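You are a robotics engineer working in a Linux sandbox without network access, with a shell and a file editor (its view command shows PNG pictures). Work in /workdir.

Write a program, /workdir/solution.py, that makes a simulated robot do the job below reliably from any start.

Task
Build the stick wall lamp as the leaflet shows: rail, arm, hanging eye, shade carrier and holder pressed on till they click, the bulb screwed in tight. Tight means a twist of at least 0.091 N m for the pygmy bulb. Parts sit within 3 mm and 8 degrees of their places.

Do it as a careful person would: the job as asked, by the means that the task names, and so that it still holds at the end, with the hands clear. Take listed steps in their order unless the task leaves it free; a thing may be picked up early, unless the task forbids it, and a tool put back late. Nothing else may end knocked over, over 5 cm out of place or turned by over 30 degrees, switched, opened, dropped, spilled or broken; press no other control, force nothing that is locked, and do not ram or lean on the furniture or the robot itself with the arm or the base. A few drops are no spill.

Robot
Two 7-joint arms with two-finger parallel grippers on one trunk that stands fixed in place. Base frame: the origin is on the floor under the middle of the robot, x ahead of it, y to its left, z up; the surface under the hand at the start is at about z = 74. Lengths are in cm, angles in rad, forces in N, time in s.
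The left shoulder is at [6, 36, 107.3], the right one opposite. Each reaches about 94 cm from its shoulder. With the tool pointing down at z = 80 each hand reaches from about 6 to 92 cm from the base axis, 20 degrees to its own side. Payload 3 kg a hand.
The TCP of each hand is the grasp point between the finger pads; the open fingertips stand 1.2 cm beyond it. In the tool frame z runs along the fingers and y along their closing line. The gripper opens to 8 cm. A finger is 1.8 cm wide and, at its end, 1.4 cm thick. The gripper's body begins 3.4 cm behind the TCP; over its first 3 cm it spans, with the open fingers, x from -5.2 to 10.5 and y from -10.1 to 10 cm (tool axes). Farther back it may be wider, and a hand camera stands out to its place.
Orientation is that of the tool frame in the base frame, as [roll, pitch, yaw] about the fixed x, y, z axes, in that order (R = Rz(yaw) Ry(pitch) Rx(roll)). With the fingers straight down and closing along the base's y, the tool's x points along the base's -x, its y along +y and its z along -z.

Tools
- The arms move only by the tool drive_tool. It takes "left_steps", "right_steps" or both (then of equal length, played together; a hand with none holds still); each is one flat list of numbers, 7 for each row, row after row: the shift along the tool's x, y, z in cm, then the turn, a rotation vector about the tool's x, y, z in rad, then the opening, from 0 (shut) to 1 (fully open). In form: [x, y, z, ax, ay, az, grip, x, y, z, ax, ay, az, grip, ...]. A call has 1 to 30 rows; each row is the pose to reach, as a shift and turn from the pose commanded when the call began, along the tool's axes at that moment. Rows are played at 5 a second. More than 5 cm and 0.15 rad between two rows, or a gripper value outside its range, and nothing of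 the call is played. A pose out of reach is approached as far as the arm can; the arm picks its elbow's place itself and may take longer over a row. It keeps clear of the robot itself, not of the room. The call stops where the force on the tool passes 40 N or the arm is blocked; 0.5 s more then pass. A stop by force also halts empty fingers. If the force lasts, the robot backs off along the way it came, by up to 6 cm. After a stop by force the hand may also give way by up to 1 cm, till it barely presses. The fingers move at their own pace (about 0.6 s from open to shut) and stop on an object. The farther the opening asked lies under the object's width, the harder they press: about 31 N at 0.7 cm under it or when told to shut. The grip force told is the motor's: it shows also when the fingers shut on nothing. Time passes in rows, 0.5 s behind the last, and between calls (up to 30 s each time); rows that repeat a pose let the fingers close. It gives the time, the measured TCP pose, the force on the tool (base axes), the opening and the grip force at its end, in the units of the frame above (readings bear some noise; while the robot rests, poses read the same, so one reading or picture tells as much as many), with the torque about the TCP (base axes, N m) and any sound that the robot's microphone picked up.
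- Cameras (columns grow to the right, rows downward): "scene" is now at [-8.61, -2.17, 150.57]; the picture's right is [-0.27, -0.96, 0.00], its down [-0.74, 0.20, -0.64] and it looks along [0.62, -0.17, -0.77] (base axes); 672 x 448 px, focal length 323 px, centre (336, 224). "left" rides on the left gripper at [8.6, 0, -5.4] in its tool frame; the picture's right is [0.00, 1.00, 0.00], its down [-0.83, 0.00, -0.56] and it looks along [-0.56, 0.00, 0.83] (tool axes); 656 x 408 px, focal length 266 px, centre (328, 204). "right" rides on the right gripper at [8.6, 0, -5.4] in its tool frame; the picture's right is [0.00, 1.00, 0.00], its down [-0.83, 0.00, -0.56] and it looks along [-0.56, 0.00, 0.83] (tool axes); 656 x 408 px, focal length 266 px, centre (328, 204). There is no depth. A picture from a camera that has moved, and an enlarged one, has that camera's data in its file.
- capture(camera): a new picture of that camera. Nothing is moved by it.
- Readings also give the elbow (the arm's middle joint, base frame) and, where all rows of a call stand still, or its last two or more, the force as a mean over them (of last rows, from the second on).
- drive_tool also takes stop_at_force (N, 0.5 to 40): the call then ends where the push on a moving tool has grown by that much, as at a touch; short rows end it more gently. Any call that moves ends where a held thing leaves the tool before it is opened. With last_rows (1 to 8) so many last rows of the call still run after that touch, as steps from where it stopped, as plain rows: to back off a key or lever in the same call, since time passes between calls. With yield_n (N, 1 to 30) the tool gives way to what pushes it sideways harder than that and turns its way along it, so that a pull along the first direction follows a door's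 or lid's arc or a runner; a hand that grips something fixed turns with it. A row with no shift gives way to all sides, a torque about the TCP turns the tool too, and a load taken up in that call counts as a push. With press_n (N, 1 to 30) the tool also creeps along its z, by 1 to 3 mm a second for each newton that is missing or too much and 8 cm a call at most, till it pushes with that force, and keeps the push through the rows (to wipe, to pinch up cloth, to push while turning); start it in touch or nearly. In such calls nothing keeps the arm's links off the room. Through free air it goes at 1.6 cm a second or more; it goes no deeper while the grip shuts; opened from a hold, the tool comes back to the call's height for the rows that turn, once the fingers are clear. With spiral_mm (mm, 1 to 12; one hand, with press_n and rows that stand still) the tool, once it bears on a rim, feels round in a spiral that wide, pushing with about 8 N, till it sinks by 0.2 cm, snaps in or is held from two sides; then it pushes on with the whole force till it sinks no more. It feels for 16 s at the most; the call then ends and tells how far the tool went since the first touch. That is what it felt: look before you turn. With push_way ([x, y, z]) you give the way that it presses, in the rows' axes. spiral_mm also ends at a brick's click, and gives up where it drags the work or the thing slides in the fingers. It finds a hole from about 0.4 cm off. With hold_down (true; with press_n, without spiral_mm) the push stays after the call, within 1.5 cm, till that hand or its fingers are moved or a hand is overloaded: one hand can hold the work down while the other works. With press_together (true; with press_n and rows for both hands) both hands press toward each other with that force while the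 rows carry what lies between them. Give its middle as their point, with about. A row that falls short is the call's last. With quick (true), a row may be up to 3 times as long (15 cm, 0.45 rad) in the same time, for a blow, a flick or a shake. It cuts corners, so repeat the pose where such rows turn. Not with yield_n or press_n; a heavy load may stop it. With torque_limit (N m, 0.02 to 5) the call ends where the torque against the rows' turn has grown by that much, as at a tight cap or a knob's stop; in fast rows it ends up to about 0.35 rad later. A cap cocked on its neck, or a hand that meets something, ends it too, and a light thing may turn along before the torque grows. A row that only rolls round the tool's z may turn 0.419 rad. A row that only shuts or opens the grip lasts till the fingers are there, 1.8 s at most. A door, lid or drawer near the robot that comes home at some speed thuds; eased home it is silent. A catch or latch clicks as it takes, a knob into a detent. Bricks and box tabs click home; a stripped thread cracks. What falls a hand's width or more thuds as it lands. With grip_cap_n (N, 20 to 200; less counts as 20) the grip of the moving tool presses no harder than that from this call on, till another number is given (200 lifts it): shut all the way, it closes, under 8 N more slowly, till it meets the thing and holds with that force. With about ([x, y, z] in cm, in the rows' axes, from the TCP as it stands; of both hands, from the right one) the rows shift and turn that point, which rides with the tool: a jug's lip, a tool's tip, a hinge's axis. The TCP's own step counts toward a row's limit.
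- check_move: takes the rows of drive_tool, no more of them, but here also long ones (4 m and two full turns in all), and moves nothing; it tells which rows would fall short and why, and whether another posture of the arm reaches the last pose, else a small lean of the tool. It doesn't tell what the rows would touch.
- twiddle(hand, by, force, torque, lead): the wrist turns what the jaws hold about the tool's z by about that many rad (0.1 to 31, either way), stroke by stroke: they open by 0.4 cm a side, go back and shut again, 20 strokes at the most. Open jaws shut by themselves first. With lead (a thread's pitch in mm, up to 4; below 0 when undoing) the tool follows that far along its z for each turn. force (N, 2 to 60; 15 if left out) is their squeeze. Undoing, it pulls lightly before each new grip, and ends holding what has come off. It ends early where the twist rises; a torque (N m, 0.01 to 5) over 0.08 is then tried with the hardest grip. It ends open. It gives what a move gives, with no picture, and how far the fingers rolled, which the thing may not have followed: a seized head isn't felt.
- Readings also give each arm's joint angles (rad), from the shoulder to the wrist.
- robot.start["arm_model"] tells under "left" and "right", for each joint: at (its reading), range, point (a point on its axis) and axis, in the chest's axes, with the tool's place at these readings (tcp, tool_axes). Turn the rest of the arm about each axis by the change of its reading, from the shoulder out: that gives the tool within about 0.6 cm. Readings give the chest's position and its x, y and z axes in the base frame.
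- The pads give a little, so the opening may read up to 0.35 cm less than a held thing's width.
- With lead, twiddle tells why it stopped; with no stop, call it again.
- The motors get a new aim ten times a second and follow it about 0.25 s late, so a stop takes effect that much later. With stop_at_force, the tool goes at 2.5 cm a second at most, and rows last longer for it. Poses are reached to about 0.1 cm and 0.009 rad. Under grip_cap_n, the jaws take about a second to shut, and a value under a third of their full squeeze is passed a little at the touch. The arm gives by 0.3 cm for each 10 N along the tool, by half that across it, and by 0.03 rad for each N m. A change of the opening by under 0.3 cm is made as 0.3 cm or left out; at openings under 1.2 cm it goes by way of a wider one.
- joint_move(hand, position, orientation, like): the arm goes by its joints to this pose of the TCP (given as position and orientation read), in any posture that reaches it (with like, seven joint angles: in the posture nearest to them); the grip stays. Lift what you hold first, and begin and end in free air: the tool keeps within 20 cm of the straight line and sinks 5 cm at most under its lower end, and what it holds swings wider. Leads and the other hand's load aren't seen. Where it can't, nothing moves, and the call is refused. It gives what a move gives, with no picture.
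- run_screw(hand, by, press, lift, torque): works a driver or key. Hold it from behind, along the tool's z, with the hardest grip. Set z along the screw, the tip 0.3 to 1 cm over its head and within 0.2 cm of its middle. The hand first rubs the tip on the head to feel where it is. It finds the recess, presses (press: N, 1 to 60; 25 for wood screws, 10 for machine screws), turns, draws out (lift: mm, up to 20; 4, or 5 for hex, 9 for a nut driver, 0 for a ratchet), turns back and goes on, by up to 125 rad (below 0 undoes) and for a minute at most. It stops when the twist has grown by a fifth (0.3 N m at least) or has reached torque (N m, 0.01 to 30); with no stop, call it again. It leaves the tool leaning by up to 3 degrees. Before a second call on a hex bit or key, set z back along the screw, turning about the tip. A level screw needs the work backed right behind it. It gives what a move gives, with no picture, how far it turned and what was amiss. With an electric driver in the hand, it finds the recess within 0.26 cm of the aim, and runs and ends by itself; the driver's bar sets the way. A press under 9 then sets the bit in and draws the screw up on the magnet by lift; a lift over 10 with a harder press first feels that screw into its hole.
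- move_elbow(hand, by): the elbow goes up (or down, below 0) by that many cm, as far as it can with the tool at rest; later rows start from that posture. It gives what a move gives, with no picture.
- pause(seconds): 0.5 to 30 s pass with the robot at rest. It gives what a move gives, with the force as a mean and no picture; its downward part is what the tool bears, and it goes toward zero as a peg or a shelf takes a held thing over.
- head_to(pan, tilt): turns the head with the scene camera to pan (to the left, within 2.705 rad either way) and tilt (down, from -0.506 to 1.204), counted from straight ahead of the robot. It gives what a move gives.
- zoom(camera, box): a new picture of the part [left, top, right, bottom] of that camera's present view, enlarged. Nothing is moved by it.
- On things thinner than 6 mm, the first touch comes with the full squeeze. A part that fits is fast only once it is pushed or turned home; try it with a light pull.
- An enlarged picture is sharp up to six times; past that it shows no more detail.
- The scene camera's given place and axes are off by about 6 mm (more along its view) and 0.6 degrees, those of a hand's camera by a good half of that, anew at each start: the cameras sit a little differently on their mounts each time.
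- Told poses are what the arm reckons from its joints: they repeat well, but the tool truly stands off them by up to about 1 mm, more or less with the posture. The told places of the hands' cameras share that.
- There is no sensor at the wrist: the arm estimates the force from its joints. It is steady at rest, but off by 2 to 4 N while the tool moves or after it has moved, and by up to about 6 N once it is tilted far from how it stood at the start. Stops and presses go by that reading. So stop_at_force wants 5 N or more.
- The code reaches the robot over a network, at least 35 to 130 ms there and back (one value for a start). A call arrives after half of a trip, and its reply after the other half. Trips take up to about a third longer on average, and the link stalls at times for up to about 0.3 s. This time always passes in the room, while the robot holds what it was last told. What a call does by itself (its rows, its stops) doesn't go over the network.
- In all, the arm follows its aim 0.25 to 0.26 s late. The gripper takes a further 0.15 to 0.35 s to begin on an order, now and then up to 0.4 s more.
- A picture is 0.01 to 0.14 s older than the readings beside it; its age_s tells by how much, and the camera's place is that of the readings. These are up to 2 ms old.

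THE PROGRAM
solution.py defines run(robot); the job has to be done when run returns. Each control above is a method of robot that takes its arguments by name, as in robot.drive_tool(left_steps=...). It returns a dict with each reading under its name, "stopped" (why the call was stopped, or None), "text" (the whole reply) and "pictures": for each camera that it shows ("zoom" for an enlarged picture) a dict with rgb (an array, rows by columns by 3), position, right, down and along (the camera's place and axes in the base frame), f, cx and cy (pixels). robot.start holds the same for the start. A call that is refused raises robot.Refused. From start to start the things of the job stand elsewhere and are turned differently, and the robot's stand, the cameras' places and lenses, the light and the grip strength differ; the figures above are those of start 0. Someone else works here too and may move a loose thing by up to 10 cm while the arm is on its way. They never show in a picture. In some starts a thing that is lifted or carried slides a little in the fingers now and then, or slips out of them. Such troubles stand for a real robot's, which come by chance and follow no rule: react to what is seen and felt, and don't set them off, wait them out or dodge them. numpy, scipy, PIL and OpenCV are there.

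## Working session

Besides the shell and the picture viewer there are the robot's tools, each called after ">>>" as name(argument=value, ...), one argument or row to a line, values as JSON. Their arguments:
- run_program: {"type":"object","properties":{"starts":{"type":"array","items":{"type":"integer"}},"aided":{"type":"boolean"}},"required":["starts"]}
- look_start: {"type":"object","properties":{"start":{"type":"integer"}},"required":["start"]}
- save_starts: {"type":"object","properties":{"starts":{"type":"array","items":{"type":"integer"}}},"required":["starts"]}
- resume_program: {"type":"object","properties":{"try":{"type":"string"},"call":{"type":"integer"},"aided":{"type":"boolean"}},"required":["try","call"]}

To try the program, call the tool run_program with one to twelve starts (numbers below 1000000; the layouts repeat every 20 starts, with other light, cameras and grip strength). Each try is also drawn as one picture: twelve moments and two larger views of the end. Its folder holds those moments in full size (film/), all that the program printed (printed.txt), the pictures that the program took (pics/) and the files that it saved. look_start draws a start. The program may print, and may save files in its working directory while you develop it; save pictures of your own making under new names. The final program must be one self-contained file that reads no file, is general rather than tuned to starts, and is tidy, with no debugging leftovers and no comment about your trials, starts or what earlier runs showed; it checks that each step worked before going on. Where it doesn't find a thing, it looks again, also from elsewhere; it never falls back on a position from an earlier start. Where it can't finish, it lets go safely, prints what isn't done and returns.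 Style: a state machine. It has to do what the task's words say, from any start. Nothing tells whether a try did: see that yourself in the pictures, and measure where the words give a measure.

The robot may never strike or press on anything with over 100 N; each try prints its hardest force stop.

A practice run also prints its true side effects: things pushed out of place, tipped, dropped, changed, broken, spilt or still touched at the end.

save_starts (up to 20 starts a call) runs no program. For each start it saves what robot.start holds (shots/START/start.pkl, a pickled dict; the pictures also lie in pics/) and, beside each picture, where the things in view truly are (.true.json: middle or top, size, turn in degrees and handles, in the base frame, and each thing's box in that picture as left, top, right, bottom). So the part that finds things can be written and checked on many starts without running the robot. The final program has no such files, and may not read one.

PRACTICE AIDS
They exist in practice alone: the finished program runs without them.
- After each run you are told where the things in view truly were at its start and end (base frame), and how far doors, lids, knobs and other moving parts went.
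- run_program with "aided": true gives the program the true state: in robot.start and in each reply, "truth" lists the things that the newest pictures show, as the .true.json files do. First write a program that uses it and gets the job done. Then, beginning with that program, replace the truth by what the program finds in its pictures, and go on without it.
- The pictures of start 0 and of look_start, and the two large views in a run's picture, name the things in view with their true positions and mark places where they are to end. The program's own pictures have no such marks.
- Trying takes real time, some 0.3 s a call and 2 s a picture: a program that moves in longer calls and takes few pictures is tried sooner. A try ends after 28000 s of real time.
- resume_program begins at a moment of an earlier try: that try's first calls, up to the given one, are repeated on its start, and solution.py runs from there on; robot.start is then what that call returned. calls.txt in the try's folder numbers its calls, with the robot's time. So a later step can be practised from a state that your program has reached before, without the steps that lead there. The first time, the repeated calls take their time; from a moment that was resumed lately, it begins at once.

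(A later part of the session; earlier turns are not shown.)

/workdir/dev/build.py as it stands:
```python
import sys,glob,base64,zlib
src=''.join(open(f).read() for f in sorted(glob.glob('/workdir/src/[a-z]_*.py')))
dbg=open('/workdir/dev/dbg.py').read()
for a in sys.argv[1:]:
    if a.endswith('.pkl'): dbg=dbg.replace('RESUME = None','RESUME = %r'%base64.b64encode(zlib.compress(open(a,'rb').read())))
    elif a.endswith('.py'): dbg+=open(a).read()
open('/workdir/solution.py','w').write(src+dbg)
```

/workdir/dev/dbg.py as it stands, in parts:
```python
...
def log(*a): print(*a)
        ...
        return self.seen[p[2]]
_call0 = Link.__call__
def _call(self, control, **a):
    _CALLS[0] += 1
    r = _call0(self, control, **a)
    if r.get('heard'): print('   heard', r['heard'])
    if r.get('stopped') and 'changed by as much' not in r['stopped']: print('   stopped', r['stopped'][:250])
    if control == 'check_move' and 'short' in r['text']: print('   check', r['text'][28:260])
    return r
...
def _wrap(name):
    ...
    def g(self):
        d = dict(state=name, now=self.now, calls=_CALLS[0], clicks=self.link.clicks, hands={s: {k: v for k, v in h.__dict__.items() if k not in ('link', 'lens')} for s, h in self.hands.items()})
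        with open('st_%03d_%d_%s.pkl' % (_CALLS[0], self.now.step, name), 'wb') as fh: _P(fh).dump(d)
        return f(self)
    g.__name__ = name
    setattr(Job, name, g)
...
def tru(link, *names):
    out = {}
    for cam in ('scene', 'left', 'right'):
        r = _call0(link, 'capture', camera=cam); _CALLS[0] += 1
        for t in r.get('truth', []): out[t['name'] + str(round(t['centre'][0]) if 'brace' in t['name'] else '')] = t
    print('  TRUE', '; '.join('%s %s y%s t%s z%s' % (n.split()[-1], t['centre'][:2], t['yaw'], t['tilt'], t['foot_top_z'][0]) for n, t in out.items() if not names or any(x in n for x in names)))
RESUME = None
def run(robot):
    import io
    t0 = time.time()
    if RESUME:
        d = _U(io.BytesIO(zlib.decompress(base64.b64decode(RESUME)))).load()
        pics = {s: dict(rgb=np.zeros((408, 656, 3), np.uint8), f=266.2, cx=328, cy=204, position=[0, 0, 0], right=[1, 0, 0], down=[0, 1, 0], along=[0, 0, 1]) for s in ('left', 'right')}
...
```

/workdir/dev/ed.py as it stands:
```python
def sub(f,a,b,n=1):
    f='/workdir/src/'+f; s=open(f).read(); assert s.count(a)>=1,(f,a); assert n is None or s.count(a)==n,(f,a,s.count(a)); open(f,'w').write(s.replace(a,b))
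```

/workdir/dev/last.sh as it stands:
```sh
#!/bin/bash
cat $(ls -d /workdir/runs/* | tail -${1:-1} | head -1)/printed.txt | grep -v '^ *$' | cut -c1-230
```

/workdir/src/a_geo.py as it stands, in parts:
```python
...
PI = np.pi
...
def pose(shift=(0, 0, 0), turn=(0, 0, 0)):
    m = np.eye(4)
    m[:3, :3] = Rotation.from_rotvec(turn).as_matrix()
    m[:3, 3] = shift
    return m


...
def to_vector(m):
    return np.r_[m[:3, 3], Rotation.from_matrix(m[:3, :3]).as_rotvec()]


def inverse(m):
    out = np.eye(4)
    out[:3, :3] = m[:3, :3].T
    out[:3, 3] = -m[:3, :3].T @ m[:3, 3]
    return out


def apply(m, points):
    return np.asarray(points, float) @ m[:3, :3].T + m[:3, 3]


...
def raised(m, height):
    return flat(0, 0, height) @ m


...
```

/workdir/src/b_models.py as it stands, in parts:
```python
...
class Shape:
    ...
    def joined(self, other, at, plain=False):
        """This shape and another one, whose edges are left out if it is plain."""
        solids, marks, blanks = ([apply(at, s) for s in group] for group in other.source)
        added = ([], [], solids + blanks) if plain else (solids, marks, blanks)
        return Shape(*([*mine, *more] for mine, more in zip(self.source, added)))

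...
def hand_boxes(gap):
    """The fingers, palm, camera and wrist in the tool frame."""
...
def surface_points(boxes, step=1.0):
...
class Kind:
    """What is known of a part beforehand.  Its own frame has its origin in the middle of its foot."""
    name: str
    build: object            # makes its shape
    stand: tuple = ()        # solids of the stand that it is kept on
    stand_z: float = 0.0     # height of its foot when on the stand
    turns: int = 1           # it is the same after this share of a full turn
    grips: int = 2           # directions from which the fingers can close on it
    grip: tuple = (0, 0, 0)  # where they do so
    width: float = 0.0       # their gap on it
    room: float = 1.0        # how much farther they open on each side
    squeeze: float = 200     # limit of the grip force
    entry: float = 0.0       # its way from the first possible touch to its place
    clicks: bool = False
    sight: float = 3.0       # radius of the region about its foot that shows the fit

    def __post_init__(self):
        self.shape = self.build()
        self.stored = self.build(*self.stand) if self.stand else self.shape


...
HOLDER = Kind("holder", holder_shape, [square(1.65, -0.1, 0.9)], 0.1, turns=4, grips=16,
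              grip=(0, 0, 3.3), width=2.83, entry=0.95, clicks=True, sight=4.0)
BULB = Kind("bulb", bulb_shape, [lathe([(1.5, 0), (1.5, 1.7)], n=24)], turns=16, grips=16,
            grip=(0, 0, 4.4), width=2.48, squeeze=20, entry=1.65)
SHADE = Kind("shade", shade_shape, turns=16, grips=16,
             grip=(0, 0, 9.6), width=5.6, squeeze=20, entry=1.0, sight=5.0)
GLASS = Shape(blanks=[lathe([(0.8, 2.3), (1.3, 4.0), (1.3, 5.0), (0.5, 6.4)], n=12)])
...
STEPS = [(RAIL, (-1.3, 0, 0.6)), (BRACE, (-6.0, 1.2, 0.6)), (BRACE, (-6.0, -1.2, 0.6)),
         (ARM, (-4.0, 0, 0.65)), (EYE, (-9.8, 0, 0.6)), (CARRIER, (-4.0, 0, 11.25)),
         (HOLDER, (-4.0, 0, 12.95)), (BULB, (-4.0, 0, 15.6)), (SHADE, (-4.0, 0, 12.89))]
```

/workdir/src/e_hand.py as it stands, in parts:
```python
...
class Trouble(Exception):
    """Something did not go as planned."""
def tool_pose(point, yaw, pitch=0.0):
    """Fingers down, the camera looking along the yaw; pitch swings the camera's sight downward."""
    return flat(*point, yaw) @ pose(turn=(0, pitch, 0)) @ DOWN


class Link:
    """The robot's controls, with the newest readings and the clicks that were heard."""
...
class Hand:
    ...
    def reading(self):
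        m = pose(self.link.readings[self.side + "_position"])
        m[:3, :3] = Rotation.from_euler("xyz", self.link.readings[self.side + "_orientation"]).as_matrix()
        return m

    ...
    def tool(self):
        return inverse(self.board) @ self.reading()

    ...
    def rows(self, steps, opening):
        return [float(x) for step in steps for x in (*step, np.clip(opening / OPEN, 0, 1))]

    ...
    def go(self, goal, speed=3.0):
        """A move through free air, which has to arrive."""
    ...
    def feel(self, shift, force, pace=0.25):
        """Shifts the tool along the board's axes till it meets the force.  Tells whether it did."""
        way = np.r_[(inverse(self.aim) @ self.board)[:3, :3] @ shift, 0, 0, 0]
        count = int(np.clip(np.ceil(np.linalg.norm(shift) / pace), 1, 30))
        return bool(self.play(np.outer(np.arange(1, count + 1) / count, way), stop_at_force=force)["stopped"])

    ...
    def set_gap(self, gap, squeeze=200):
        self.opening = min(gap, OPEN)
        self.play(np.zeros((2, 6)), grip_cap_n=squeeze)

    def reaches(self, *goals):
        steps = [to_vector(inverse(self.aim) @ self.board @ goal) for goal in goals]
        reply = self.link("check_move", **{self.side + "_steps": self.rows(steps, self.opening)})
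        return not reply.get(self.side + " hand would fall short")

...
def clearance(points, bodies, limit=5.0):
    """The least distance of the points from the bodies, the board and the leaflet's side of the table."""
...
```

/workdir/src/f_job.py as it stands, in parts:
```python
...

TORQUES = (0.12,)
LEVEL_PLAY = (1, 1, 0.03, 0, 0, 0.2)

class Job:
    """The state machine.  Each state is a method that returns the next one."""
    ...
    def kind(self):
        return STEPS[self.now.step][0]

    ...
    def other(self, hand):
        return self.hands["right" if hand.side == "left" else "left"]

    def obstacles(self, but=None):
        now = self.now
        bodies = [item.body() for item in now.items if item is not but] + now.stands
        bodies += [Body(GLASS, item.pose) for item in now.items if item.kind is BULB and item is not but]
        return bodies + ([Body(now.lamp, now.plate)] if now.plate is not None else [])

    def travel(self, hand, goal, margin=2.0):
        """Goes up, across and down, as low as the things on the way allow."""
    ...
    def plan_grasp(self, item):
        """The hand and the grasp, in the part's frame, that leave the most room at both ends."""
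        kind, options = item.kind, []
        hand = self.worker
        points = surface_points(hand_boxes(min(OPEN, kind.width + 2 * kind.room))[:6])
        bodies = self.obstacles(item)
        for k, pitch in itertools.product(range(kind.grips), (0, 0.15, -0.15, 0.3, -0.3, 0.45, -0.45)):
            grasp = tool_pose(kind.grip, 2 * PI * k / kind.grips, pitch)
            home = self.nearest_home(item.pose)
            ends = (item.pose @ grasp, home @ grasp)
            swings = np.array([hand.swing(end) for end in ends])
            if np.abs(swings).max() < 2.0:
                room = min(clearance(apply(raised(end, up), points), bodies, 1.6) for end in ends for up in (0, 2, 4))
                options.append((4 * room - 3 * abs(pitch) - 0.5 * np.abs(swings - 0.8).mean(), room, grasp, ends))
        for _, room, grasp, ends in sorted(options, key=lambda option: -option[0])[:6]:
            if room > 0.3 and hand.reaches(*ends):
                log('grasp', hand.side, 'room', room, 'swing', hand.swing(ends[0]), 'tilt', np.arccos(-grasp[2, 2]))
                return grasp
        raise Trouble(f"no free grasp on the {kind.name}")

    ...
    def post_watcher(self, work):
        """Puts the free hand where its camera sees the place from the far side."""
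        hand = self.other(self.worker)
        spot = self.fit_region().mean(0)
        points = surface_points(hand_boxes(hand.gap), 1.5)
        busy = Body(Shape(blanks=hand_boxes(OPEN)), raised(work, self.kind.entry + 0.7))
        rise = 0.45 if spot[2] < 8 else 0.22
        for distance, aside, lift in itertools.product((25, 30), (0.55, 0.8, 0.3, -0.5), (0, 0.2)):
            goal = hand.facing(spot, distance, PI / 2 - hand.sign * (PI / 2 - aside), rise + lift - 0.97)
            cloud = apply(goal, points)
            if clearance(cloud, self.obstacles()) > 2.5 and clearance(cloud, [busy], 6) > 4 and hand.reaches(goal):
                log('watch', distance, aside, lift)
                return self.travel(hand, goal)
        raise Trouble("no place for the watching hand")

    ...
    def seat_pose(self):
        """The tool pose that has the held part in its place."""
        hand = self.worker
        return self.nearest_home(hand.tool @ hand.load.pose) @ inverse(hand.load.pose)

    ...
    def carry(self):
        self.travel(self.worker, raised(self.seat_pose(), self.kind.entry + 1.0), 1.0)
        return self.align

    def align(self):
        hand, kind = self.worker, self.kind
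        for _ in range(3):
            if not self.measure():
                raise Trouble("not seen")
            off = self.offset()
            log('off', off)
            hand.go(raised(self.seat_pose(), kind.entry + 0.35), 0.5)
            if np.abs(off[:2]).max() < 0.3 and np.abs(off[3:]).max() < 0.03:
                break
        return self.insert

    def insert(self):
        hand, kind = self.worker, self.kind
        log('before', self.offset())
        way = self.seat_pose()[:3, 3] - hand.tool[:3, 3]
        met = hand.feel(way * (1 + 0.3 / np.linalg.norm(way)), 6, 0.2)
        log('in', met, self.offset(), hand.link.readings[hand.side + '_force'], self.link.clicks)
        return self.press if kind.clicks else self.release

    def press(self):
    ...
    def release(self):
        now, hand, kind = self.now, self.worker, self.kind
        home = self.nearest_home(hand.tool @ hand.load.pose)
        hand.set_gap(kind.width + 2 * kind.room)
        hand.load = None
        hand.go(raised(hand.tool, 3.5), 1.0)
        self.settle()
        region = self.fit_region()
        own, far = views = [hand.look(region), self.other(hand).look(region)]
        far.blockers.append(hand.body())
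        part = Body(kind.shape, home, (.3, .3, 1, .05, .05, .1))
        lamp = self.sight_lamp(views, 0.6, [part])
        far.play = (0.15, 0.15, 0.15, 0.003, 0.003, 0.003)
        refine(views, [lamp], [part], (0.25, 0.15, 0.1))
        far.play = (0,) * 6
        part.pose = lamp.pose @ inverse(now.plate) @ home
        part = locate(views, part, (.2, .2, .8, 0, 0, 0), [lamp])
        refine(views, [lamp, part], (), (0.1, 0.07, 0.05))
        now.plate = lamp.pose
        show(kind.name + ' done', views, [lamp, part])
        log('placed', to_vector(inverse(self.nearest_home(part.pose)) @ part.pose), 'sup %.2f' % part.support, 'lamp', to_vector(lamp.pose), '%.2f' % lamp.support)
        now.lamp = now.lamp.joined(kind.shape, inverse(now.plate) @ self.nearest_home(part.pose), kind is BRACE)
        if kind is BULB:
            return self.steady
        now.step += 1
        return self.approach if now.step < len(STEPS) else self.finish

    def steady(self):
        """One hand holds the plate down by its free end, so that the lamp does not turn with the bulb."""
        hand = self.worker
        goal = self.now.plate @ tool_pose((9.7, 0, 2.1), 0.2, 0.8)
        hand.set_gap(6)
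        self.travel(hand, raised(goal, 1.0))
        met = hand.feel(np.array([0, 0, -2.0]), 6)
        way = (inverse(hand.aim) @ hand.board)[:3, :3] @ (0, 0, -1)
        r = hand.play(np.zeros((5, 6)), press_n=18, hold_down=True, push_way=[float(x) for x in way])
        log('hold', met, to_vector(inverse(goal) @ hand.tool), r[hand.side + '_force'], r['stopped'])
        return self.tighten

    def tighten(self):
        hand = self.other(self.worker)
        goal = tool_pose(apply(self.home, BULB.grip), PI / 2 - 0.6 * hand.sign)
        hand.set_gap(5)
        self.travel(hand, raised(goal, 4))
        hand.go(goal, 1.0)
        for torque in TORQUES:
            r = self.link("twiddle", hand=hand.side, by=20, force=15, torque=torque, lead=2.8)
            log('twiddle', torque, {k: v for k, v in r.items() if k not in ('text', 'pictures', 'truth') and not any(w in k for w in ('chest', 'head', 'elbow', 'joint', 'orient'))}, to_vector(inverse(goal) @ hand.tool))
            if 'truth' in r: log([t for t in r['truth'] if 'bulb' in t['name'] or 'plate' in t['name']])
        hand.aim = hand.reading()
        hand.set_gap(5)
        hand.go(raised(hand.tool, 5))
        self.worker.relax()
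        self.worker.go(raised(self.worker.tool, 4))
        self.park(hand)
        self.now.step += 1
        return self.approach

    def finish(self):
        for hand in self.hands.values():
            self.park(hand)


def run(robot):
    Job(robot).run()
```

```bash
cd /workdir && cat > dev/x3.py <<'E'

def _t(self):
    import re
    R = self.worker; L = self.other(R); P = self.now.plate
    def chk(hand, *goals, g=5):
        steps = [to_vector(inverse(hand.aim) @ hand.board @ x) for x in goals]
        r = _call0(self.link, 'check_move', **{hand.side + '_steps': hand.rows(steps, g)}); _CALLS[0] += 1
        return [(a, b[-14:], c, d) for a, b, c, d in re.findall(r'row (\d+): ([^;]*); short by ([\d.]+) cm and ([\d.]+)', r['text'])]
    N = ('plate', 'arm', 'carrier', 'holder', 'bulb', 'brace')
    tru(self.link, *N)
    c = apply(P, (-4, 0, 15.2))
    g = tool_pose(c, 0.3, -1.57)
    L.go(g @ pose((0, 0, -12)))
    L.go(g @ pose((0, 0, -4)))
    print(L.feel(g[:3, 3] - L.tool[:3, 3], 8, 0.5), to_vector(inverse(g) @ L.tool), self.link.readings['left_joint angles'])
    for s in (1, -1):
        print(s, chk(R, *[R.tool @ pose(turn=(0, 0, s * a)) for a in (0.5, 1, 1.5, 2, 2.5)], g=0))
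    L.set_gap(0)
    print('gap', L.gap, self.link.readings['left_force'], self.link.readings['right_force'])
    tru(self.link, *N)
    goal = R.tool
    for by, torque in ((20, 0.12), (2, .12), (2, .15), (2, .2), (2, .3)):
        r = self.link("twiddle", hand=R.side, by=by, force=15, torque=torque, lead=2.8)
        log('twiddle', torque, r['fingers rolled'], r['strokes'], r['right_torque'], r['right_force'], r['left_torque'], r['left_force'], r['t'], to_vector(inverse(goal) @ R.tool))
        tru(self.link, *N)
Job.release = _t
E
python3 dev/build.py runs/016_start0/st_247_7_release.pkl dev/x3.py
```

```text
(no output)
```

>>> resume_program(
  try="016_start0",
  call=247,
  aided=true,
)

```text
start 0: the program ran to its end; ended at 455 s after 32 calls; force stops 0; side effects: wl bulb is still touched; picture: runs/022_start0/film.png
truly, at the start (base frame, cm): slatted back plate middle [52.9, -13.6, 76.6], turned -92.0 degrees; triangle brace middle [52.2, 5.0, 79.1], turned -92.0 degrees; triangle brace middle [59.1, 4.7, 79.1], turned -92.0 degrees; drum shade middle [55.1, -43.2, 81.6], turned -92.0 degrees; notched rail middle [43.2, 7.4, 77.2], turned -92.0 degrees; forked arm middle [58.1, 15.2, 81.8], turned -92.0 degrees; hanging eye middle [47.7, 17.9, 76.5], turned -92.0 degrees; shade carrier middle [42.6, -32.1, 77.2], turned -92.0 degrees; ribbed bulb holder middle [54.5, -32.7, 78.1], turned -92.0 degrees; pygmy bulb middle [42.1, -42.6, 79.1], turned -92.0 degrees; green craft board middle [50.9, -13.5, 76.1], turned -92.0 degrees; stick wall lamp leaflet middle [81.0, -12.3, 87.3], turned -89.0 degrees
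truly, at the end (base frame, cm): slatted back plate middle [48.6, -10.4, 76.6], turned 157.0 degrees; triangle brace middle [54.5, -11.6, 79.7], turned 157.0 degrees; triangle brace middle [53.5, -14.2, 79.7], turned 157.0 degrees; drum shade middle [55.1, -43.2, 81.6], turned -92.0 degrees; notched rail middle [49.8, -10.9, 77.0], turned 157.0 degrees; forked arm middle [52.3, -12.0, 82.5], turned 155.0 degrees; hanging eye middle [58.7, -14.7, 77.1], turned 157.0 degrees; shade carrier middle [52.3, -12.0, 88.5], turned 151.0 degrees; ribbed bulb holder middle [52.5, -12.1, 91.1], turned 149.0 degrees; pygmy bulb middle [52.7, -12.2, 94.3], turned -14.0 degrees; green craft board middle [50.9, -13.5, 76.1], turned -92.0 degrees; stick wall lamp leaflet middle [81.0, -12.3, 87.3], turned -89.0 degrees
r [52.3, -12.0] y151.0 t3 z87.0; holder [52.5, -12.1] y149.0 t4 z88.9; bulb [52.7, -12.2] y-14.0 t4 z91.0
   stopped the jaws are shut, and hold nothing
twiddle 0.12 0.0 0 [-0.44, 0.29, 0.08] [1.1, 2.8, 0.4] [0.27, 0.3, 0.03] [0.1, -2.4, -1.1] 447.2 [ 0.39   0.224  0.592  0.009 -0.003 -1.271]
  TRUE plate [48.5, -10.4] y157.0 t0 z75.9; brace54 [53.5, -14.2] y157.0 t8 z76.5; arm [52.3, -12.0] y155.0 t0 z76.6; carrier [52.3, -12.0] y151.0 t3 z87.0; holder [52.5, -12.1] y149.0 t4 z88.9; bulb [52.7, -12.2] y-14.0 t4 z91.0
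   stopped the jaws are shut, and hold nothing
twiddle 0.15 0.0 0 [-0.42, 0.28, 0.08] [1.1, 2.7, 0.2] [0.29, 0.31, 0.07] [-0.3, -2.5, -1.1] 449.7 [ 0.39   0.224  0.592  0.009 -0.003 -1.271]
  TRUE plate [48.5, -10.4] y157.0 t0 z75.9; brace54 [53.5, -14.2] y157.0 t8 z76.5; arm [52.3, -12.0] y155.0 t0 z76.6; carrier [52.3, -12.0] y151.0 t3 z87.1; holder [52.5, -12.1] y149.0 t4 z88.9; bulb [52.7, -12.2] y-14.0 t4 z91.0
   stopped the jaws are shut, and hold nothing
twiddle 0.2 0.0 0 [-0.44, 0.3, 0.07] [1.1, 2.9, 0.4] [0.29, 0.3, 0.04] [-0.1, -2.4, -1.2] 452.2 [ 0.39   0.224  0.592  0.009 -0.003 -1.271]
  TRUE plate [48.5, -10.4] y157.0 t0 z75.9; brace54 [53.5, -14.2] y157.0 t8 z76.5; arm [52.3, -12.0] y155.0 t0 z76.6; carrier [52.3, -12.0] y151.0 t3 z87.1; holder [52.5, -12.1] y149.0 t4 z88.9; bulb [52.7, -12.2] y-14.0 t4 z91.0
   stopped the jaws are shut, and hold nothing
twiddle 0.3 0.0 0 [-0.44, 0.3, 0.07] [1.1, 2.8, 0.5] [0.28, 0.32, 0.05] [-0.1, -2.4, -1.1] 454.7 [ 0.39   0.224  0.592  0.009 -0.003 -1.271]
  TRUE plate [48.6, -10.4] y157.0 t0 z75.9; brace54 [53.5, -14.2] y157.0 t8 z76.5; arm [52.3, -12.0] y155.0 t0 z76.6; carrier [52.3, -12.0] y151.0 t3 z87.1; holder [52.5, -12.1] y149.0 t4 z88.9; bulb [52.7, -12.2] y-14.0 t4 z91.0
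----------------------------------------------------------------------------------------------------------------------------------------------------------------------------------------------------------------------------------------------------------------------------------------------------------------------------------------------------------------------------------------------------------------------------------------------------------------------------------------------------------------------------------------------------------------------------------------------------------------------------------------------------------------------------------------------------------------------------
real time 129 cpu 1
```

```bash
cd /workdir && cat $(ls -d runs/* | tail -1)/printed.txt | cut -c1-400
```

```text
  TRUE plate [53.0, -13.6] y-93.0 t0 z75.9; brace52 [52.1, -7.5] y-93.0 t0 z76.5; brace54 [54.5, -7.7] y-93.0 t0 z76.5; arm [53.2, -9.6] y-95.0 t0 z76.6; carrier [53.2, -9.6] y-93.0 t0 z87.1; holder [53.2, -9.5] y-93.0 t0 z88.9; bulb [53.2, -9.5] y-83.0 t0 z91.4
True [ 0.015  0.069 -1.521 -0.001  0.003 -0.004] [0.33, 0.518, 0.239, 2.192, 2.292, 1.175, -2.89]
1 []
-1 []
gap 2.45 [0.0, -1.4, 0.6] [-1.2, 1.3, -0.3]
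  TRUE plate [53.1, -13.8] y-92.0 t0 z75.9; brace52 [52.1, -7.7] y-92.0 t0 z76.5; brace54 [54.5, -7.9] y-92.0 t0 z76.5; arm [53.3, -9.8] y-95.0 t0 z76.6; carrier [53.3, -9.8] y-92.0 t1 z87.1; holder [53.3, -9.8] y-93.0 t1 z88.9; bulb [53.3, -9.8] y-83.0 t1 z91.5
   stopped the grip shut on nothing
twiddle 0.12 10.647 8 [-0.43, 0.27, 0.06] [1.1, 2.7, 0.3] [0.28, 0.27, 0.05] [0.0, -2.6, -1.2] 444.8 [ 0.39   0.224  0.592  0.009 -0.003 -1.271]
  TRUE plate [48.5, -10.4] y157.0 t0 z75.9; brace54 [53.5, -14.2] y157.0 t8 z76.5; arm [52.3, -12.0] y155.0 t0 z76.6; carrier [52.3, -12.0] y151.0 t3 z87.0; holder [52.5, -12.1] y149.0 t4 z88.9; bulb [52.7, -12.2] y-14.0 t4 z91.0
   stopped the jaws are shut, and hold nothing
twiddle 0.12 0.0 0 [-0.44, 0.29, 0.08] [1.1, 2.8, 0.4] [0.27, 0.3, 0.03] [0.1, -2.4, -1.1] 447.2 [ 0.39   0.224  0.592  0.009 -0.003 -1.271]
  TRUE plate [48.5, -10.4] y157.0 t0 z75.9; brace54 [53.5, -14.2] y157.0 t8 z76.5; arm [52.3, -12.0] y155.0 t0 z76.6; carrier [52.3, -12.0] y151.0 t3 z87.0; holder [52.5, -12.1] y149.0 t4 z88.9; bulb [52.7, -12.2] y-14.0 t4 z91.0
   stopped the jaws are shut, and hold nothing
twiddle 0.15 0.0 0 [-0.42, 0.28, 0.08] [1.1, 2.7, 0.2] [0.29, 0.31, 0.07] [-0.3, -2.5, -1.1] 449.7 [ 0.39   0.224  0.592  0.009 -0.003 -1.271]
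  TRUE plate [48.5, -10.4] y157.0 t0 z75.9; brace54 [53.5, -14.2] y157.0 t8 z76.5; arm [52.3, -12.0] y155.0 t0 z76.6; carrier [52.3, -12.0] y151.0 t3 z87.1; holder [52.5, -12.1] y149.0 t4 z88.9; bulb [52.7, -12.2] y-14.0 t4 z91.0
   stopped the jaws are shut, and hold nothing
twiddle 0.2 0.0 0 [-0.44, 0.3, 0.07] [1.1, 2.9, 0.4] [0.29, 0.3, 0.04] [-0.1, -2.4, -1.2] 452.2 [ 0.39   0.224  0.592  0.009 -0.003 -1.271]
  TRUE plate [48.5, -10.4] y157.0 t0 z75.9; brace54 [53.5, -14.2] y157.0 t8 z76.5; arm [52.3, -12.0] y155.0 t0 z76.6; carrier [52.3, -12.0] y151.0 t3 z87.1; holder [52.5, -12.1] y149.0 t4 z88.9; bulb [52.7, -12.2] y-14.0 t4 z91.0
   stopped the jaws are shut, and hold nothing
twiddle 0.3 0.0 0 [-0.44, 0.3, 0.07] [1.1, 2.8, 0.5] [0.28, 0.32, 0.05] [-0.1, -2.4, -1.1] 454.7 [ 0.39   0.224  0.592  0.009 -0.003 -1.271]
  TRUE plate [48.6, -10.4] y157.0 t0 z75.9; brace54 [53.5, -14.2] y157.0 t8 z76.5; arm [52.3, -12.0] y155.0 t0 z76.6; carrier [52.3, -12.0] y151.0 t3 z87.1; holder [52.5, -12.1] y149.0 t4 z88.9; bulb [52.7, -12.2] y-14.0 t4 z91.0
----------------------------------------------------------------------------------------------------------------------------------------------------------------------------------------------------------------------------------------------------------------------------------------------------------------------------------------------------------------------------------------------------------------
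real time 129 cpu 1
```

```bash
cd /workdir && sed -i 's/^    g = tool_pose(c, 0.3, -1.57)/    g = tool_pose(c, 0.3, -1.57); L.set_gap(6)/' dev/x3.py && python3 dev/build.py runs/016_start0/st_247_7_release.pkl dev/x3.py; python3 -c "
import pickle; d=pickle.load(open('shots/0/start.pkl','rb')); print([j['range'] for j in d['arm_model']['left']['joints']] if 'joints' in d['arm_model']['left'] else d['arm_model']['left'])"
```

```text
{'at': [0.21712, 0.10577, 0.11397, 1.85127, -0.01292, 1.1856, 0.3358], 'range': [[-2.86234, 2.86234], [-1.72788, 1.72788], [-2.86234, 2.86234], [0.10472, 3.03687], [-2.86234, 2.86234], [-0.57596, 3.12414], [-3.64774, 2.07694]], 'point': [[6.0, 36.0, 0.0], [6.0, 36.0, 0.0], [9.26, 35.28, 31.42], [17.01, 32.61, 30.56], [53.58, 19.98, 23.77], [53.58, 19.98, 23.77], [61.88, 17.09, 13.06]], 'axis': [[0.0, 0.0, -1.0], [0.2154, 0.9765, 0.0], [-0.103, 0.0227, -0.9944], [0.3244, 0.9458, -0.012], [-0.875, 0.3049, 0.376], [0.3291, 0.9443, 0.0], [0.0003, -0.0001, 1.0]], 'slides': [False, False, False, False, False, False, False], 'tcp': [61.88, 17.09, 3.06], 'tool_axes': [[-1.0, -0.0006, 0.0003], [-0.0006, 1.0, 0.0001], [-0.0003, 0.0001, -1.0]]}
```

>>> resume_program(
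  try="016_start0",
  call=247,
  aided=true,
)

```text
start 0: the program ran to its end; ended at 475 s after 33 calls; force stops 0; side effects: wl holder is still touched; picture: runs/023_start0/film.png
truly, at the start (base frame, cm): slatted back plate middle [52.9, -13.6, 76.6], turned -92.0 degrees; triangle brace middle [52.2, 5.0, 79.1], turned -92.0 degrees; triangle brace middle [59.1, 4.7, 79.1], turned -92.0 degrees; drum shade middle [55.1, -43.2, 81.6], turned -92.0 degrees; notched rail middle [43.2, 7.4, 77.2], turned -92.0 degrees; forked arm middle [58.1, 15.2, 81.8], turned -92.0 degrees; hanging eye middle [47.7, 17.9, 76.5], turned -92.0 degrees; shade carrier middle [42.6, -32.1, 77.2], turned -92.0 degrees; ribbed bulb holder middle [54.5, -32.7, 78.1], turned -92.0 degrees; pygmy bulb middle [42.1, -42.6, 79.1], turned -92.0 degrees; green craft board middle [50.9, -13.5, 76.1], turned -92.0 degrees; stick wall lamp leaflet middle [81.0, -12.3, 87.3], turned -89.0 degrees
truly, at the end (base frame, cm): slatted back plate middle [52.9, -13.6, 76.6], turned -93.0 degrees; triangle brace middle [52.1, -7.5, 79.7], turned -94.0 degrees; triangle brace middle [54.5, -7.7, 79.7], turned -93.0 degrees; drum shade middle [55.1, -43.2, 81.6], turned -92.0 degrees; notched rail middle [53.0, -12.3, 77.0], turned -93.0 degrees; forked arm middle [53.2, -9.6, 82.5], turned -96.0 degrees; shade carrier middle [53.2, -9.6, 88.5], turned -92.0 degrees; ribbed bulb holder middle [53.2, -9.5, 91.1], turned -93.0 degrees; pygmy bulb middle [53.2, -9.5, 94.3], turned 99.0 degrees; green craft board middle [50.9, -13.5, 76.1], turned -92.0 degrees; stick wall lamp leaflet middle [81.0, -12.3, 87.3], turned -89.0 degrees
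6] [-0.9, 0.6, 0.6] [0.35, 0.24, -0.1] [-0.7, -2.2, 1.1] 435.7 [ 0.01  -0.042  0.31  -0.023  0.009 -1.063]
  TRUE plate [53.0, -13.6] y-93.0 t0 z75.9; brace52 [52.1, -7.5] y-93.0 t0 z76.5; brace54 [54.5, -7.7] y-93.0 t0 z76.5; arm [53.2, -9.6] y-95.0 t0 z76.6; carrier [53.2, -9.6] y-93.0 t0 z87.1; holder [53.2, -9.5] y-93.0 t0 z88.9; bulb [53.2, -9.5] y103.0 t0 z91.1
   stopped the twist at the wrist rose to the torque asked for
twiddle 0.15 0.035 2 [-0.02, 0.02, 0.15] [-0.6, -0.1, 1.1] [0.31, 0.25, -0.11] [-0.3, -2.7, 0.4] 448.5 [ 0.024 -0.056  0.31  -0.026  0.008 -0.987]
  TRUE plate [53.0, -13.6] y-93.0 t0 z75.9; brace52 [52.1, -7.5] y-93.0 t0 z76.5; brace54 [54.5, -7.7] y-93.0 t0 z76.5; arm [53.2, -9.6] y-96.0 t0 z76.6; carrier [53.2, -9.6] y-93.0 t0 z87.1; holder [53.2, -9.5] y-93.0 t0 z88.9; bulb [53.2, -9.5] y100.0 t0 z91.0
   stopped the twist at the wrist rose to the torque asked for
twiddle 0.2 0.035 2 [-0.17, 0.01, 0.03] [0.8, 2.2, 0.0] [0.21, 0.28, 0.07] [-1.0, -2.1, 0.9] 461.2 [ 0.017 -0.035  0.3   -0.025  0.007 -0.829]
  TRUE plate [53.0, -13.6] y-93.0 t0 z75.9; brace52 [52.1, -7.5] y-93.0 t0 z76.5; brace54 [54.5, -7.7] y-93.0 t0 z76.5; arm [53.2, -9.6] y-96.0 t0 z76.6; carrier [53.2, -9.6] y-93.0 t0 z87.1; holder [53.2, -9.5] y-93.0 t0 z88.9; bulb [53.2, -9.5] y98.0 t0 z91.0
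   stopped the twist at the wrist rose to the torque asked for
twiddle 0.3 0.035 2 [0.03, 0.13, 0.08] [0.2, 0.7, 0.6] [0.19, 0.12, 0.02] [-0.4, -2.4, -0.2] 474.3 [-0.003  0.001  0.29  -0.024  0.008 -0.627]
  TRUE plate [52.9, -13.6] y-93.0 t0 z75.9; brace52 [52.1, -7.5] y-94.0 t0 z76.5; brace54 [54.5, -7.7] y-93.0 t0 z76.5; arm [53.2, -9.6] y-96.0 t0 z76.6; carrier [53.2, -9.6] y-92.0 t0 z87.1; holder [53.2, -9.5] y-93.0 t0 z88.9; bulb [53.2, -9.5] y99.0 t0 z91.0
----------------------------------------------------------------------------------------------------------------------------------------------------------------------------------------------------------------------------------------------------------------------------------------------------------------------------------------------------------------------------------------------------------------------------------------------------------------------------------------------------------------------------------------------------------------------------------------------------------------------------------------------------------------------------------------------------------------------------
real time 186 cpu 1
```

```bash
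cd /workdir && cat $(ls -d runs/* | tail -1)/printed.txt | cut -c1-400
```

```text
  TRUE plate [53.0, -13.6] y-93.0 t0 z75.9; brace52 [52.1, -7.5] y-93.0 t0 z76.5; brace54 [54.5, -7.7] y-93.0 t0 z76.5; arm [53.2, -9.6] y-95.0 t0 z76.6; carrier [53.2, -9.6] y-93.0 t0 z87.1; holder [53.2, -9.5] y-93.0 t0 z88.9; bulb [53.2, -9.5] y-83.0 t0 z91.4
False [-0.008  0.064  0.029 -0.003  0.001 -0.002] [0.349, 0.541, 0.246, 2.15, 2.309, 1.154, -2.892]
1 []
-1 []
gap 2.9 [0.5, -0.3, 0.7] [0.0, 1.5, 4.4]
  TRUE plate [53.0, -13.6] y-93.0 t0 z75.9; brace52 [52.1, -7.5] y-93.0 t0 z76.5; brace54 [54.5, -7.7] y-93.0 t0 z76.5; arm [53.2, -9.6] y-95.0 t0 z76.6; carrier [53.2, -9.6] y-93.0 t0 z87.1; holder [53.2, -9.5] y-93.0 t0 z88.9; bulb [53.2, -9.5] y-83.0 t0 z91.5
   stopped the twist at the wrist rose to the torque asked for
twiddle 0.12 9.163 6 [-0.13, 0.12, 0.04] [-0.6, 1.2, -0.7] [0.3, 0.27, -0.12] [0.3, -3.2, 0.9] 423.2 [ 0.017 -0.035  0.32  -0.022  0.009 -1.114]
  TRUE plate [53.0, -13.6] y-93.0 t0 z75.9; brace52 [52.1, -7.5] y-93.0 t0 z76.5; brace54 [54.5, -7.7] y-93.0 t0 z76.5; arm [53.2, -9.6] y-95.0 t0 z76.6; carrier [53.2, -9.6] y-93.0 t0 z87.1; holder [53.2, -9.5] y-93.0 t0 z88.9; bulb [53.2, -9.5] y107.0 t0 z91.1
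   stopped the twist at the wrist rose to the torque asked for
twiddle 0.12 0.035 2 [0.07, -0.09, 0.06] [-0.9, 0.6, 0.6] [0.35, 0.24, -0.1] [-0.7, -2.2, 1.1] 435.7 [ 0.01  -0.042  0.31  -0.023  0.009 -1.063]
  TRUE plate [53.0, -13.6] y-93.0 t0 z75.9; brace52 [52.1, -7.5] y-93.0 t0 z76.5; brace54 [54.5, -7.7] y-93.0 t0 z76.5; arm [53.2, -9.6] y-95.0 t0 z76.6; carrier [53.2, -9.6] y-93.0 t0 z87.1; holder [53.2, -9.5] y-93.0 t0 z88.9; bulb [53.2, -9.5] y103.0 t0 z91.1
   stopped the twist at the wrist rose to the torque asked for
twiddle 0.15 0.035 2 [-0.02, 0.02, 0.15] [-0.6, -0.1, 1.1] [0.31, 0.25, -0.11] [-0.3, -2.7, 0.4] 448.5 [ 0.024 -0.056  0.31  -0.026  0.008 -0.987]
  TRUE plate [53.0, -13.6] y-93.0 t0 z75.9; brace52 [52.1, -7.5] y-93.0 t0 z76.5; brace54 [54.5, -7.7] y-93.0 t0 z76.5; arm [53.2, -9.6] y-96.0 t0 z76.6; carrier [53.2, -9.6] y-93.0 t0 z87.1; holder [53.2, -9.5] y-93.0 t0 z88.9; bulb [53.2, -9.5] y100.0 t0 z91.0
   stopped the twist at the wrist rose to the torque asked for
twiddle 0.2 0.035 2 [-0.17, 0.01, 0.03] [0.8, 2.2, 0.0] [0.21, 0.28, 0.07] [-1.0, -2.1, 0.9] 461.2 [ 0.017 -0.035  0.3   -0.025  0.007 -0.829]
  TRUE plate [53.0, -13.6] y-93.0 t0 z75.9; brace52 [52.1, -7.5] y-93.0 t0 z76.5; brace54 [54.5, -7.7] y-93.0 t0 z76.5; arm [53.2, -9.6] y-96.0 t0 z76.6; carrier [53.2, -9.6] y-93.0 t0 z87.1; holder [53.2, -9.5] y-93.0 t0 z88.9; bulb [53.2, -9.5] y98.0 t0 z91.0
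   stopped the twist at the wrist rose to the torque asked for
twiddle 0.3 0.035 2 [0.03, 0.13, 0.08] [0.2, 0.7, 0.6] [0.19, 0.12, 0.02] [-0.4, -2.4, -0.2] 474.3 [-0.003  0.001  0.29  -0.024  0.008 -0.627]
  TRUE plate [52.9, -13.6] y-93.0 t0 z75.9; brace52 [52.1, -7.5] y-94.0 t0 z76.5; brace54 [54.5, -7.7] y-93.0 t0 z76.5; arm [53.2, -9.6] y-96.0 t0 z76.6; carrier [53.2, -9.6] y-92.0 t0 z87.1; holder [53.2, -9.5] y-93.0 t0 z88.9; bulb [53.2, -9.5] y99.0 t0 z91.0
----------------------------------------------------------------------------------------------------------------------------------------------------------------------------------------------------------------------------------------------------------------------------------------------------------------------------------------------------------------------------------------------------------------
real time 186 cpu 1
```

```bash
cd /workdir && cat > /tmp/p.py <<'E'
import sys,re; sys.path.insert(0,'/workdir/dev')
from ed import sub
f='/workdir/src/f_job.py'; s=open(f).read()
i=s.index('    def steady(self):'); j=s.index('    def finish(self):')
s=s[:i]+'''    def steady(self):
        """The free hand takes the holder from the side, so that no joint of the lamp bears the twist."""
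        hand = self.other(self.worker)
        barrel = apply(self.now.plate, HOLDER_BARREL)
        hand.set_gap(6)
        points = surface_points(hand_boxes(hand.gap), 1.5)
        for aside, pitch in itertools.product((0.3, 0.0, 0.6, -0.3), (-PI / 2, -1.35)):
            goal = tool_pose(barrel, PI / 2 - hand.sign * (PI / 2 - aside), pitch)
            way = [goal @ pose((0, 0, -back)) for back in (11, 4, 0)]
            if all(clearance(apply(stop, points), self.obstacles()) > 0.8 for stop in way) and hand.reaches(*way):
                break
        else:
            raise Trouble("the holder cannot be reached from the side")
        log('steady', aside, pitch)
        self.travel(hand, way[0])
        hand.go(way[1])
        if hand.feel(goal[:3, 3] - hand.tool[:3, 3], 8, 0.5):
            raise Trouble("the fingers met something at the holder")
        hand.set_gap(0)
        log('gap', hand.gap)
        if abs(hand.gap - HOLDER.width) > 0.25:
            raise Trouble("the fingers did not close on the holder")
        return self.tighten

    def tighten(self):
        hand, holding = self.worker, self.other(self.worker)
        for by in (20, 2):
            r = self.link("twiddle", hand=hand.side, by=by, force=15, torque=0.2, lead=2.8)
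            log('twiddle', r['stopped'], r['fingers rolled'], r['strokes'])
        hand.aim = hand.reading()
        hand.load = None
        hand.set_gap(5)
        hand.go(raised(hand.tool, 4), 1.0)
        holding.set_gap(6)
        holding.go(holding.tool @ pose((0, 0, -11)), 1.5)
        self.now.lamp = self.now.lamp.joined(GLASS, pose(STEPS[self.now.step][1]))
        self.now.step += 1
        return self.approach

'''+s[j:]
open(f,'w').write(s)
sub('f_job.py','TORQUES = (0.12,)\n','')
sub('f_job.py','''        return self.press if kind.clicks else self.release
''','''        return self.press if kind.clicks else self.steady if kind is BULB else self.release
''')
sub('f_job.py','''        if kind is BULB:
            return self.steady
''','')
sub('f_job.py','(25, 30), (0.55, 0.8, 0.3, -0.5), (0, 0.2)','(25, 30, 34), (0.55, 0.8, 0.3, 0.0), (0, 0.2)')
sub('f_job.py',"'tilt', np.arccos(-grasp[2, 2])","'tilt', np.arccos(min(1, -grasp[2, 2]))")
sub('f_job.py','''        self.travel(self.worker, raised(self.seat_pose(), self.kind.entry + 1.0), 1.0)
''','''        self.travel(self.worker, raised(self.seat_pose(), self.kind.entry + self.kind.hover), 1.0)
''')
sub('f_job.py','''            hand.go(raised(self.seat_pose(), kind.entry + 0.35), 0.5)
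            if np.abs(off[:2]).max() < 0.3 and np.abs(off[3:]).max() < 0.03:
                break
''','''            if off[2] > kind.entry + 3:
                hand.go(raised(self.seat_pose(), off[2]), 0.5)
                hand.feel(np.array([0, 0, kind.entry + 1.0 - off[2]]), 6, 0.5)
                continue
            hand.go(raised(self.seat_pose(), kind.entry + 0.35), 0.5)
            if np.abs(off[:2]).max() < 0.3 and np.abs(off[3:]).max() < 0.03:
                break
''')
sub('f_job.py','raised(work, self.kind.entry + 0.7))','raised(work, self.kind.entry + 0.7))')
sub('b_models.py','''    clicks: bool = False
''','''    hover: float = 1.0       # how far over that touch it is brought in
    clicks: bool = False
''')
sub('b_models.py','entry=1.0, sight=5.0)','entry=1.0, hover=9.3, sight=5.0)')
sub('b_models.py','''(SHADE, (-4.0, 0, 12.89))]
''','''(SHADE, (-4.0, 0, 12.89))]
HOLDER_BARREL = (-4.0, 0, 15.2)
''')
s=open('/workdir/dev/dbg.py').read()
s=s.replace('''    if r.get('heard'):''','''    for t in r.get('truth', []):
        old = _TRUE.setdefault(t['name'], [])
        d = lambda o: np.abs(np.r_[np.subtract(o['centre'], t['centre']) / 0.45, ((o['yaw'] - t['yaw'] + 180) % 360 - 180) / 4.5, (o['tilt'] - t['tilt']) / 4.5]).max()
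        if not any(d(o) < 1 for o in old):
            if len(old) >= 1 + ('brace' in t['name']) and t['name'].split()[-1] not in _BUSY[0]:
                print('   CHANGE call', _CALLS[0], t['name'], t['centre'], t['yaw'], t['tilt'], 'was', old[-1]['centre'], old[-1]['yaw'], old[-1]['tilt'])
            old.append(t)
    if r.get('heard'):''',1)
s=s.replace('_call0 = Link.__call__','_TRUE = {}; _BUSY = [""]\n_call0 = Link.__call__')
s=s.replace("        return f(self)\n","        _BUSY[0] = self.kind.name if self.now.step < len(STEPS) and name not in ('survey', 'approach', 'search') else ''\n        return f(self)\n")
open('/workdir/dev/dbg.py','w').write(s)
E
python3 /tmp/p.py; python3 dev/build.py runs/016_start0/st_246_7_insert.pkl
```

```text
(no output)
```

>>> resume_program(
  try="016_start0",
  call=246,
  aided=true,
)

```text
start 0: the program ran to its end; ended at 373 s after 6 calls; force stops 1, the hardest at 40 N; side effects: wl bulb is still touched; picture: runs/024_start0/film.png
truly, at the start (base frame, cm): slatted back plate middle [52.9, -13.6, 76.6], turned -92.0 degrees; triangle brace middle [52.2, 5.0, 79.1], turned -92.0 degrees; triangle brace middle [59.1, 4.7, 79.1], turned -92.0 degrees; drum shade middle [55.1, -43.2, 81.6], turned -92.0 degrees; notched rail middle [43.2, 7.4, 77.2], turned -92.0 degrees; forked arm middle [58.1, 15.2, 81.8], turned -92.0 degrees; hanging eye middle [47.7, 17.9, 76.5], turned -92.0 degrees; shade carrier middle [42.6, -32.1, 77.2], turned -92.0 degrees; ribbed bulb holder middle [54.5, -32.7, 78.1], turned -92.0 degrees; pygmy bulb middle [42.1, -42.6, 79.1], turned -92.0 degrees; green craft board middle [50.9, -13.5, 76.1], turned -92.0 degrees; stick wall lamp leaflet middle [81.0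, -12.3, 87.3], turned -89.0 degrees
truly, at the end (base frame, cm): slatted back plate middle [52.9, -13.6, 76.6], turned -93.0 degrees; triangle brace middle [52.0, -7.5, 79.7], turned -93.0 degrees; triangle brace middle [54.8, -7.7, 79.7], turned -93.0 degrees; drum shade middle [55.1, -43.2, 81.6], turned -92.0 degrees; notched rail middle [53.0, -12.3, 77.0], turned -93.0 degrees; forked arm middle [53.1, -9.6, 82.5], turned -95.0 degrees; hanging eye middle [53.5, -2.6, 77.1], turned -93.0 degrees; shade carrier middle [53.2, -9.6, 88.5], turned -93.0 degrees; ribbed bulb holder middle [53.2, -9.6, 91.1], turned -94.0 degrees; pygmy bulb middle [53.2, -9.6, 94.7], turned -83.0 degrees; green craft board middle [50.9, -13.5, 76.1], turned -92.0 degrees; stick wall lamp leaflet middle [81.0, -12.3, 87.3], turned -89.0 degrees
before [0.011 0.004 1.994 0.006 0.002 0.003]
in True [-0.034  0.044 -0.056  0.006  0.002  0.003] [0.6, 2.0, 1.5] 5
steady 0.3 -1.35
   CHANGE call 252 triangle brace [54.8, -7.7, 79.7] -93.0 8 was [54.5, -7.7, 79.7] -93.0 0
   stopped stopped in row 7 (right hand): the force on the tool passed its limit at 40 N (the readings are from after the stop); the commanded pose is now the measured one
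Traceback (most recent call last):
  File "solution.py", line 927, in travel
    hand.go(goal, 2.0)
    ~~~~~~~^^^^^^^^^^^
  File "solution.py", line 1306, in _go
    try: return _go0(self, goal, *a, **k)
                ~~~~^^^^^^^^^^^^^^^^^^^^^
  File "solution.py", line 781, in go
    raise Trouble(f"the {self.side} hand was stopped: {stopped}")
<run_path>.Trouble: the left hand was stopped: stopped in row 7 (right hand): the force on the tool passed its limit at 40 N (the readings are from after the stop); the commanded pose is now the measured one
----------------------------------------------------------------------------------------------------------------------------------------------------------------------------------------------------------------------------------------------------------------------------------------------------------------------------------------------------------------------------------------------------------------------------------------------------------------------------------------------------------------------------------------------------------------------------------------------------------------------------------------------------------------------------------------------------------------------------
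real time 17 cpu 1
```

```bash
cd /workdir && dev/last.sh
```

```text
before [0.011 0.004 1.994 0.006 0.002 0.003]
in True [-0.034  0.044 -0.056  0.006  0.002  0.003] [0.6, 2.0, 1.5] 5
steady 0.3 -1.35
   CHANGE call 252 triangle brace [54.8, -7.7, 79.7] -93.0 8 was [54.5, -7.7, 79.7] -93.0 0
   stopped stopped in row 7 (right hand): the force on the tool passed its limit at 40 N (the readings are from after the stop); the commanded pose is now the measured one
Traceback (most recent call last):
  File "solution.py", line 927, in travel
    hand.go(goal, 2.0)
    ~~~~~~~^^^^^^^^^^^
  File "solution.py", line 1306, in _go
    try: return _go0(self, goal, *a, **k)
                ~~~~^^^^^^^^^^^^^^^^^^^^^
  File "solution.py", line 781, in go
    raise Trouble(f"the {self.side} hand was stopped: {stopped}")
<run_path>.Trouble: the left hand was stopped: stopped in row 7 (right hand): the force on the tool passed its limit at 40 N (the readings are from after the stop); the commanded pose is now the measured one
--------------------------------------------------------------------------------------------------------------------------------------------------------------------------------------------------------------------------------------
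real time 17 cpu 1
```

View /workdir/runs/024_start0/film.png

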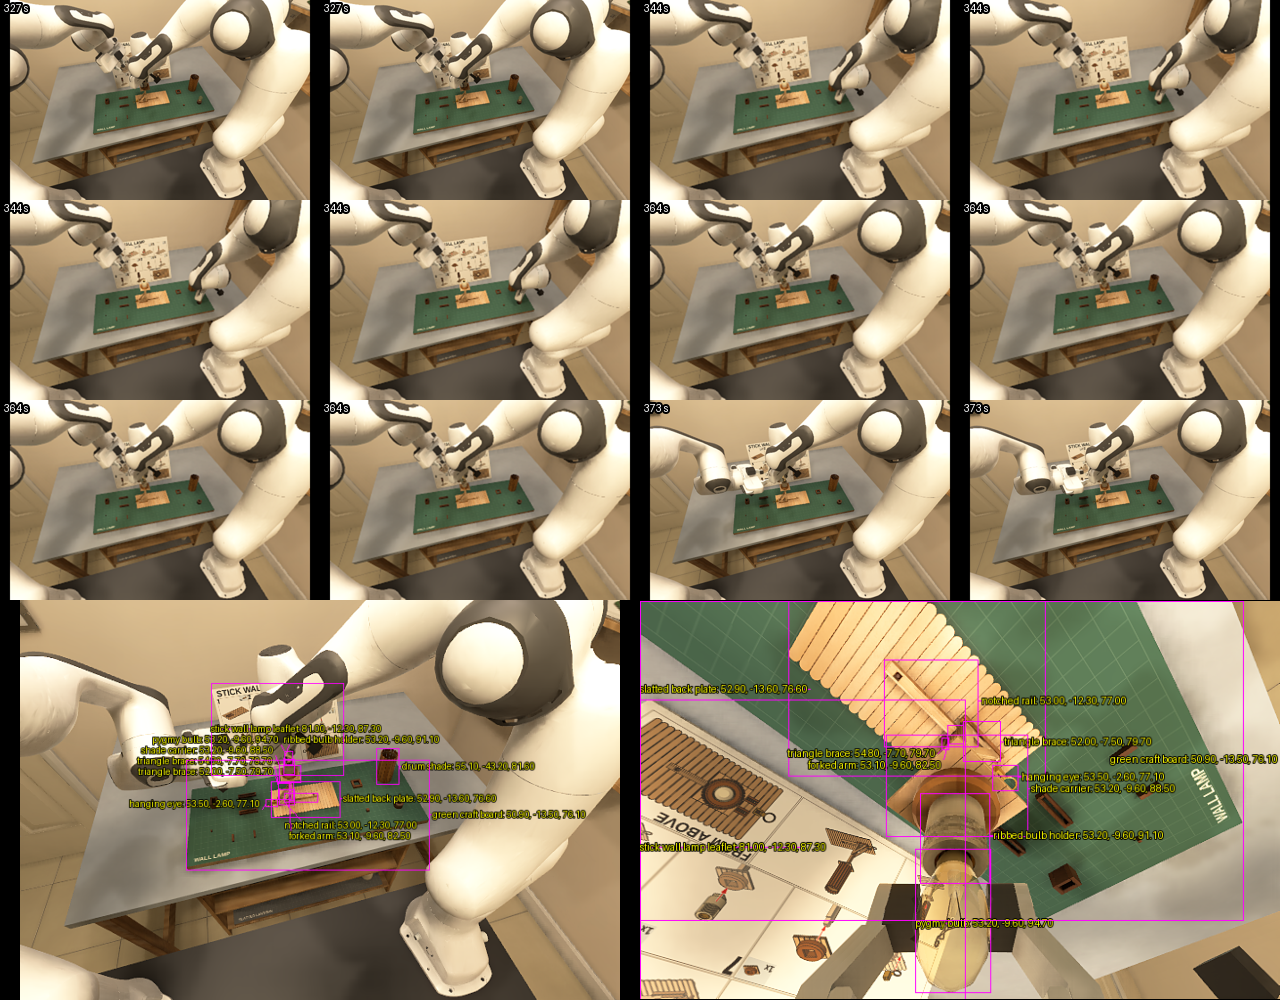

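```bash
cd /workdir && tail -12 runs/024_start0/calls.txt
```

```text
241 356.0 s drive_tool
242 357.0 s drive_tool
243 358.2 s pause
244 358.4 s zoom
245 358.5 s zoom
246 360.8 s drive_tool
247 364.2 s drive_tool
248 365.8 s drive_tool
249 365.9 s check_move
250 367.4 s drive_tool
251 370.8 s drive_tool
252 372.7 s drive_tool
```

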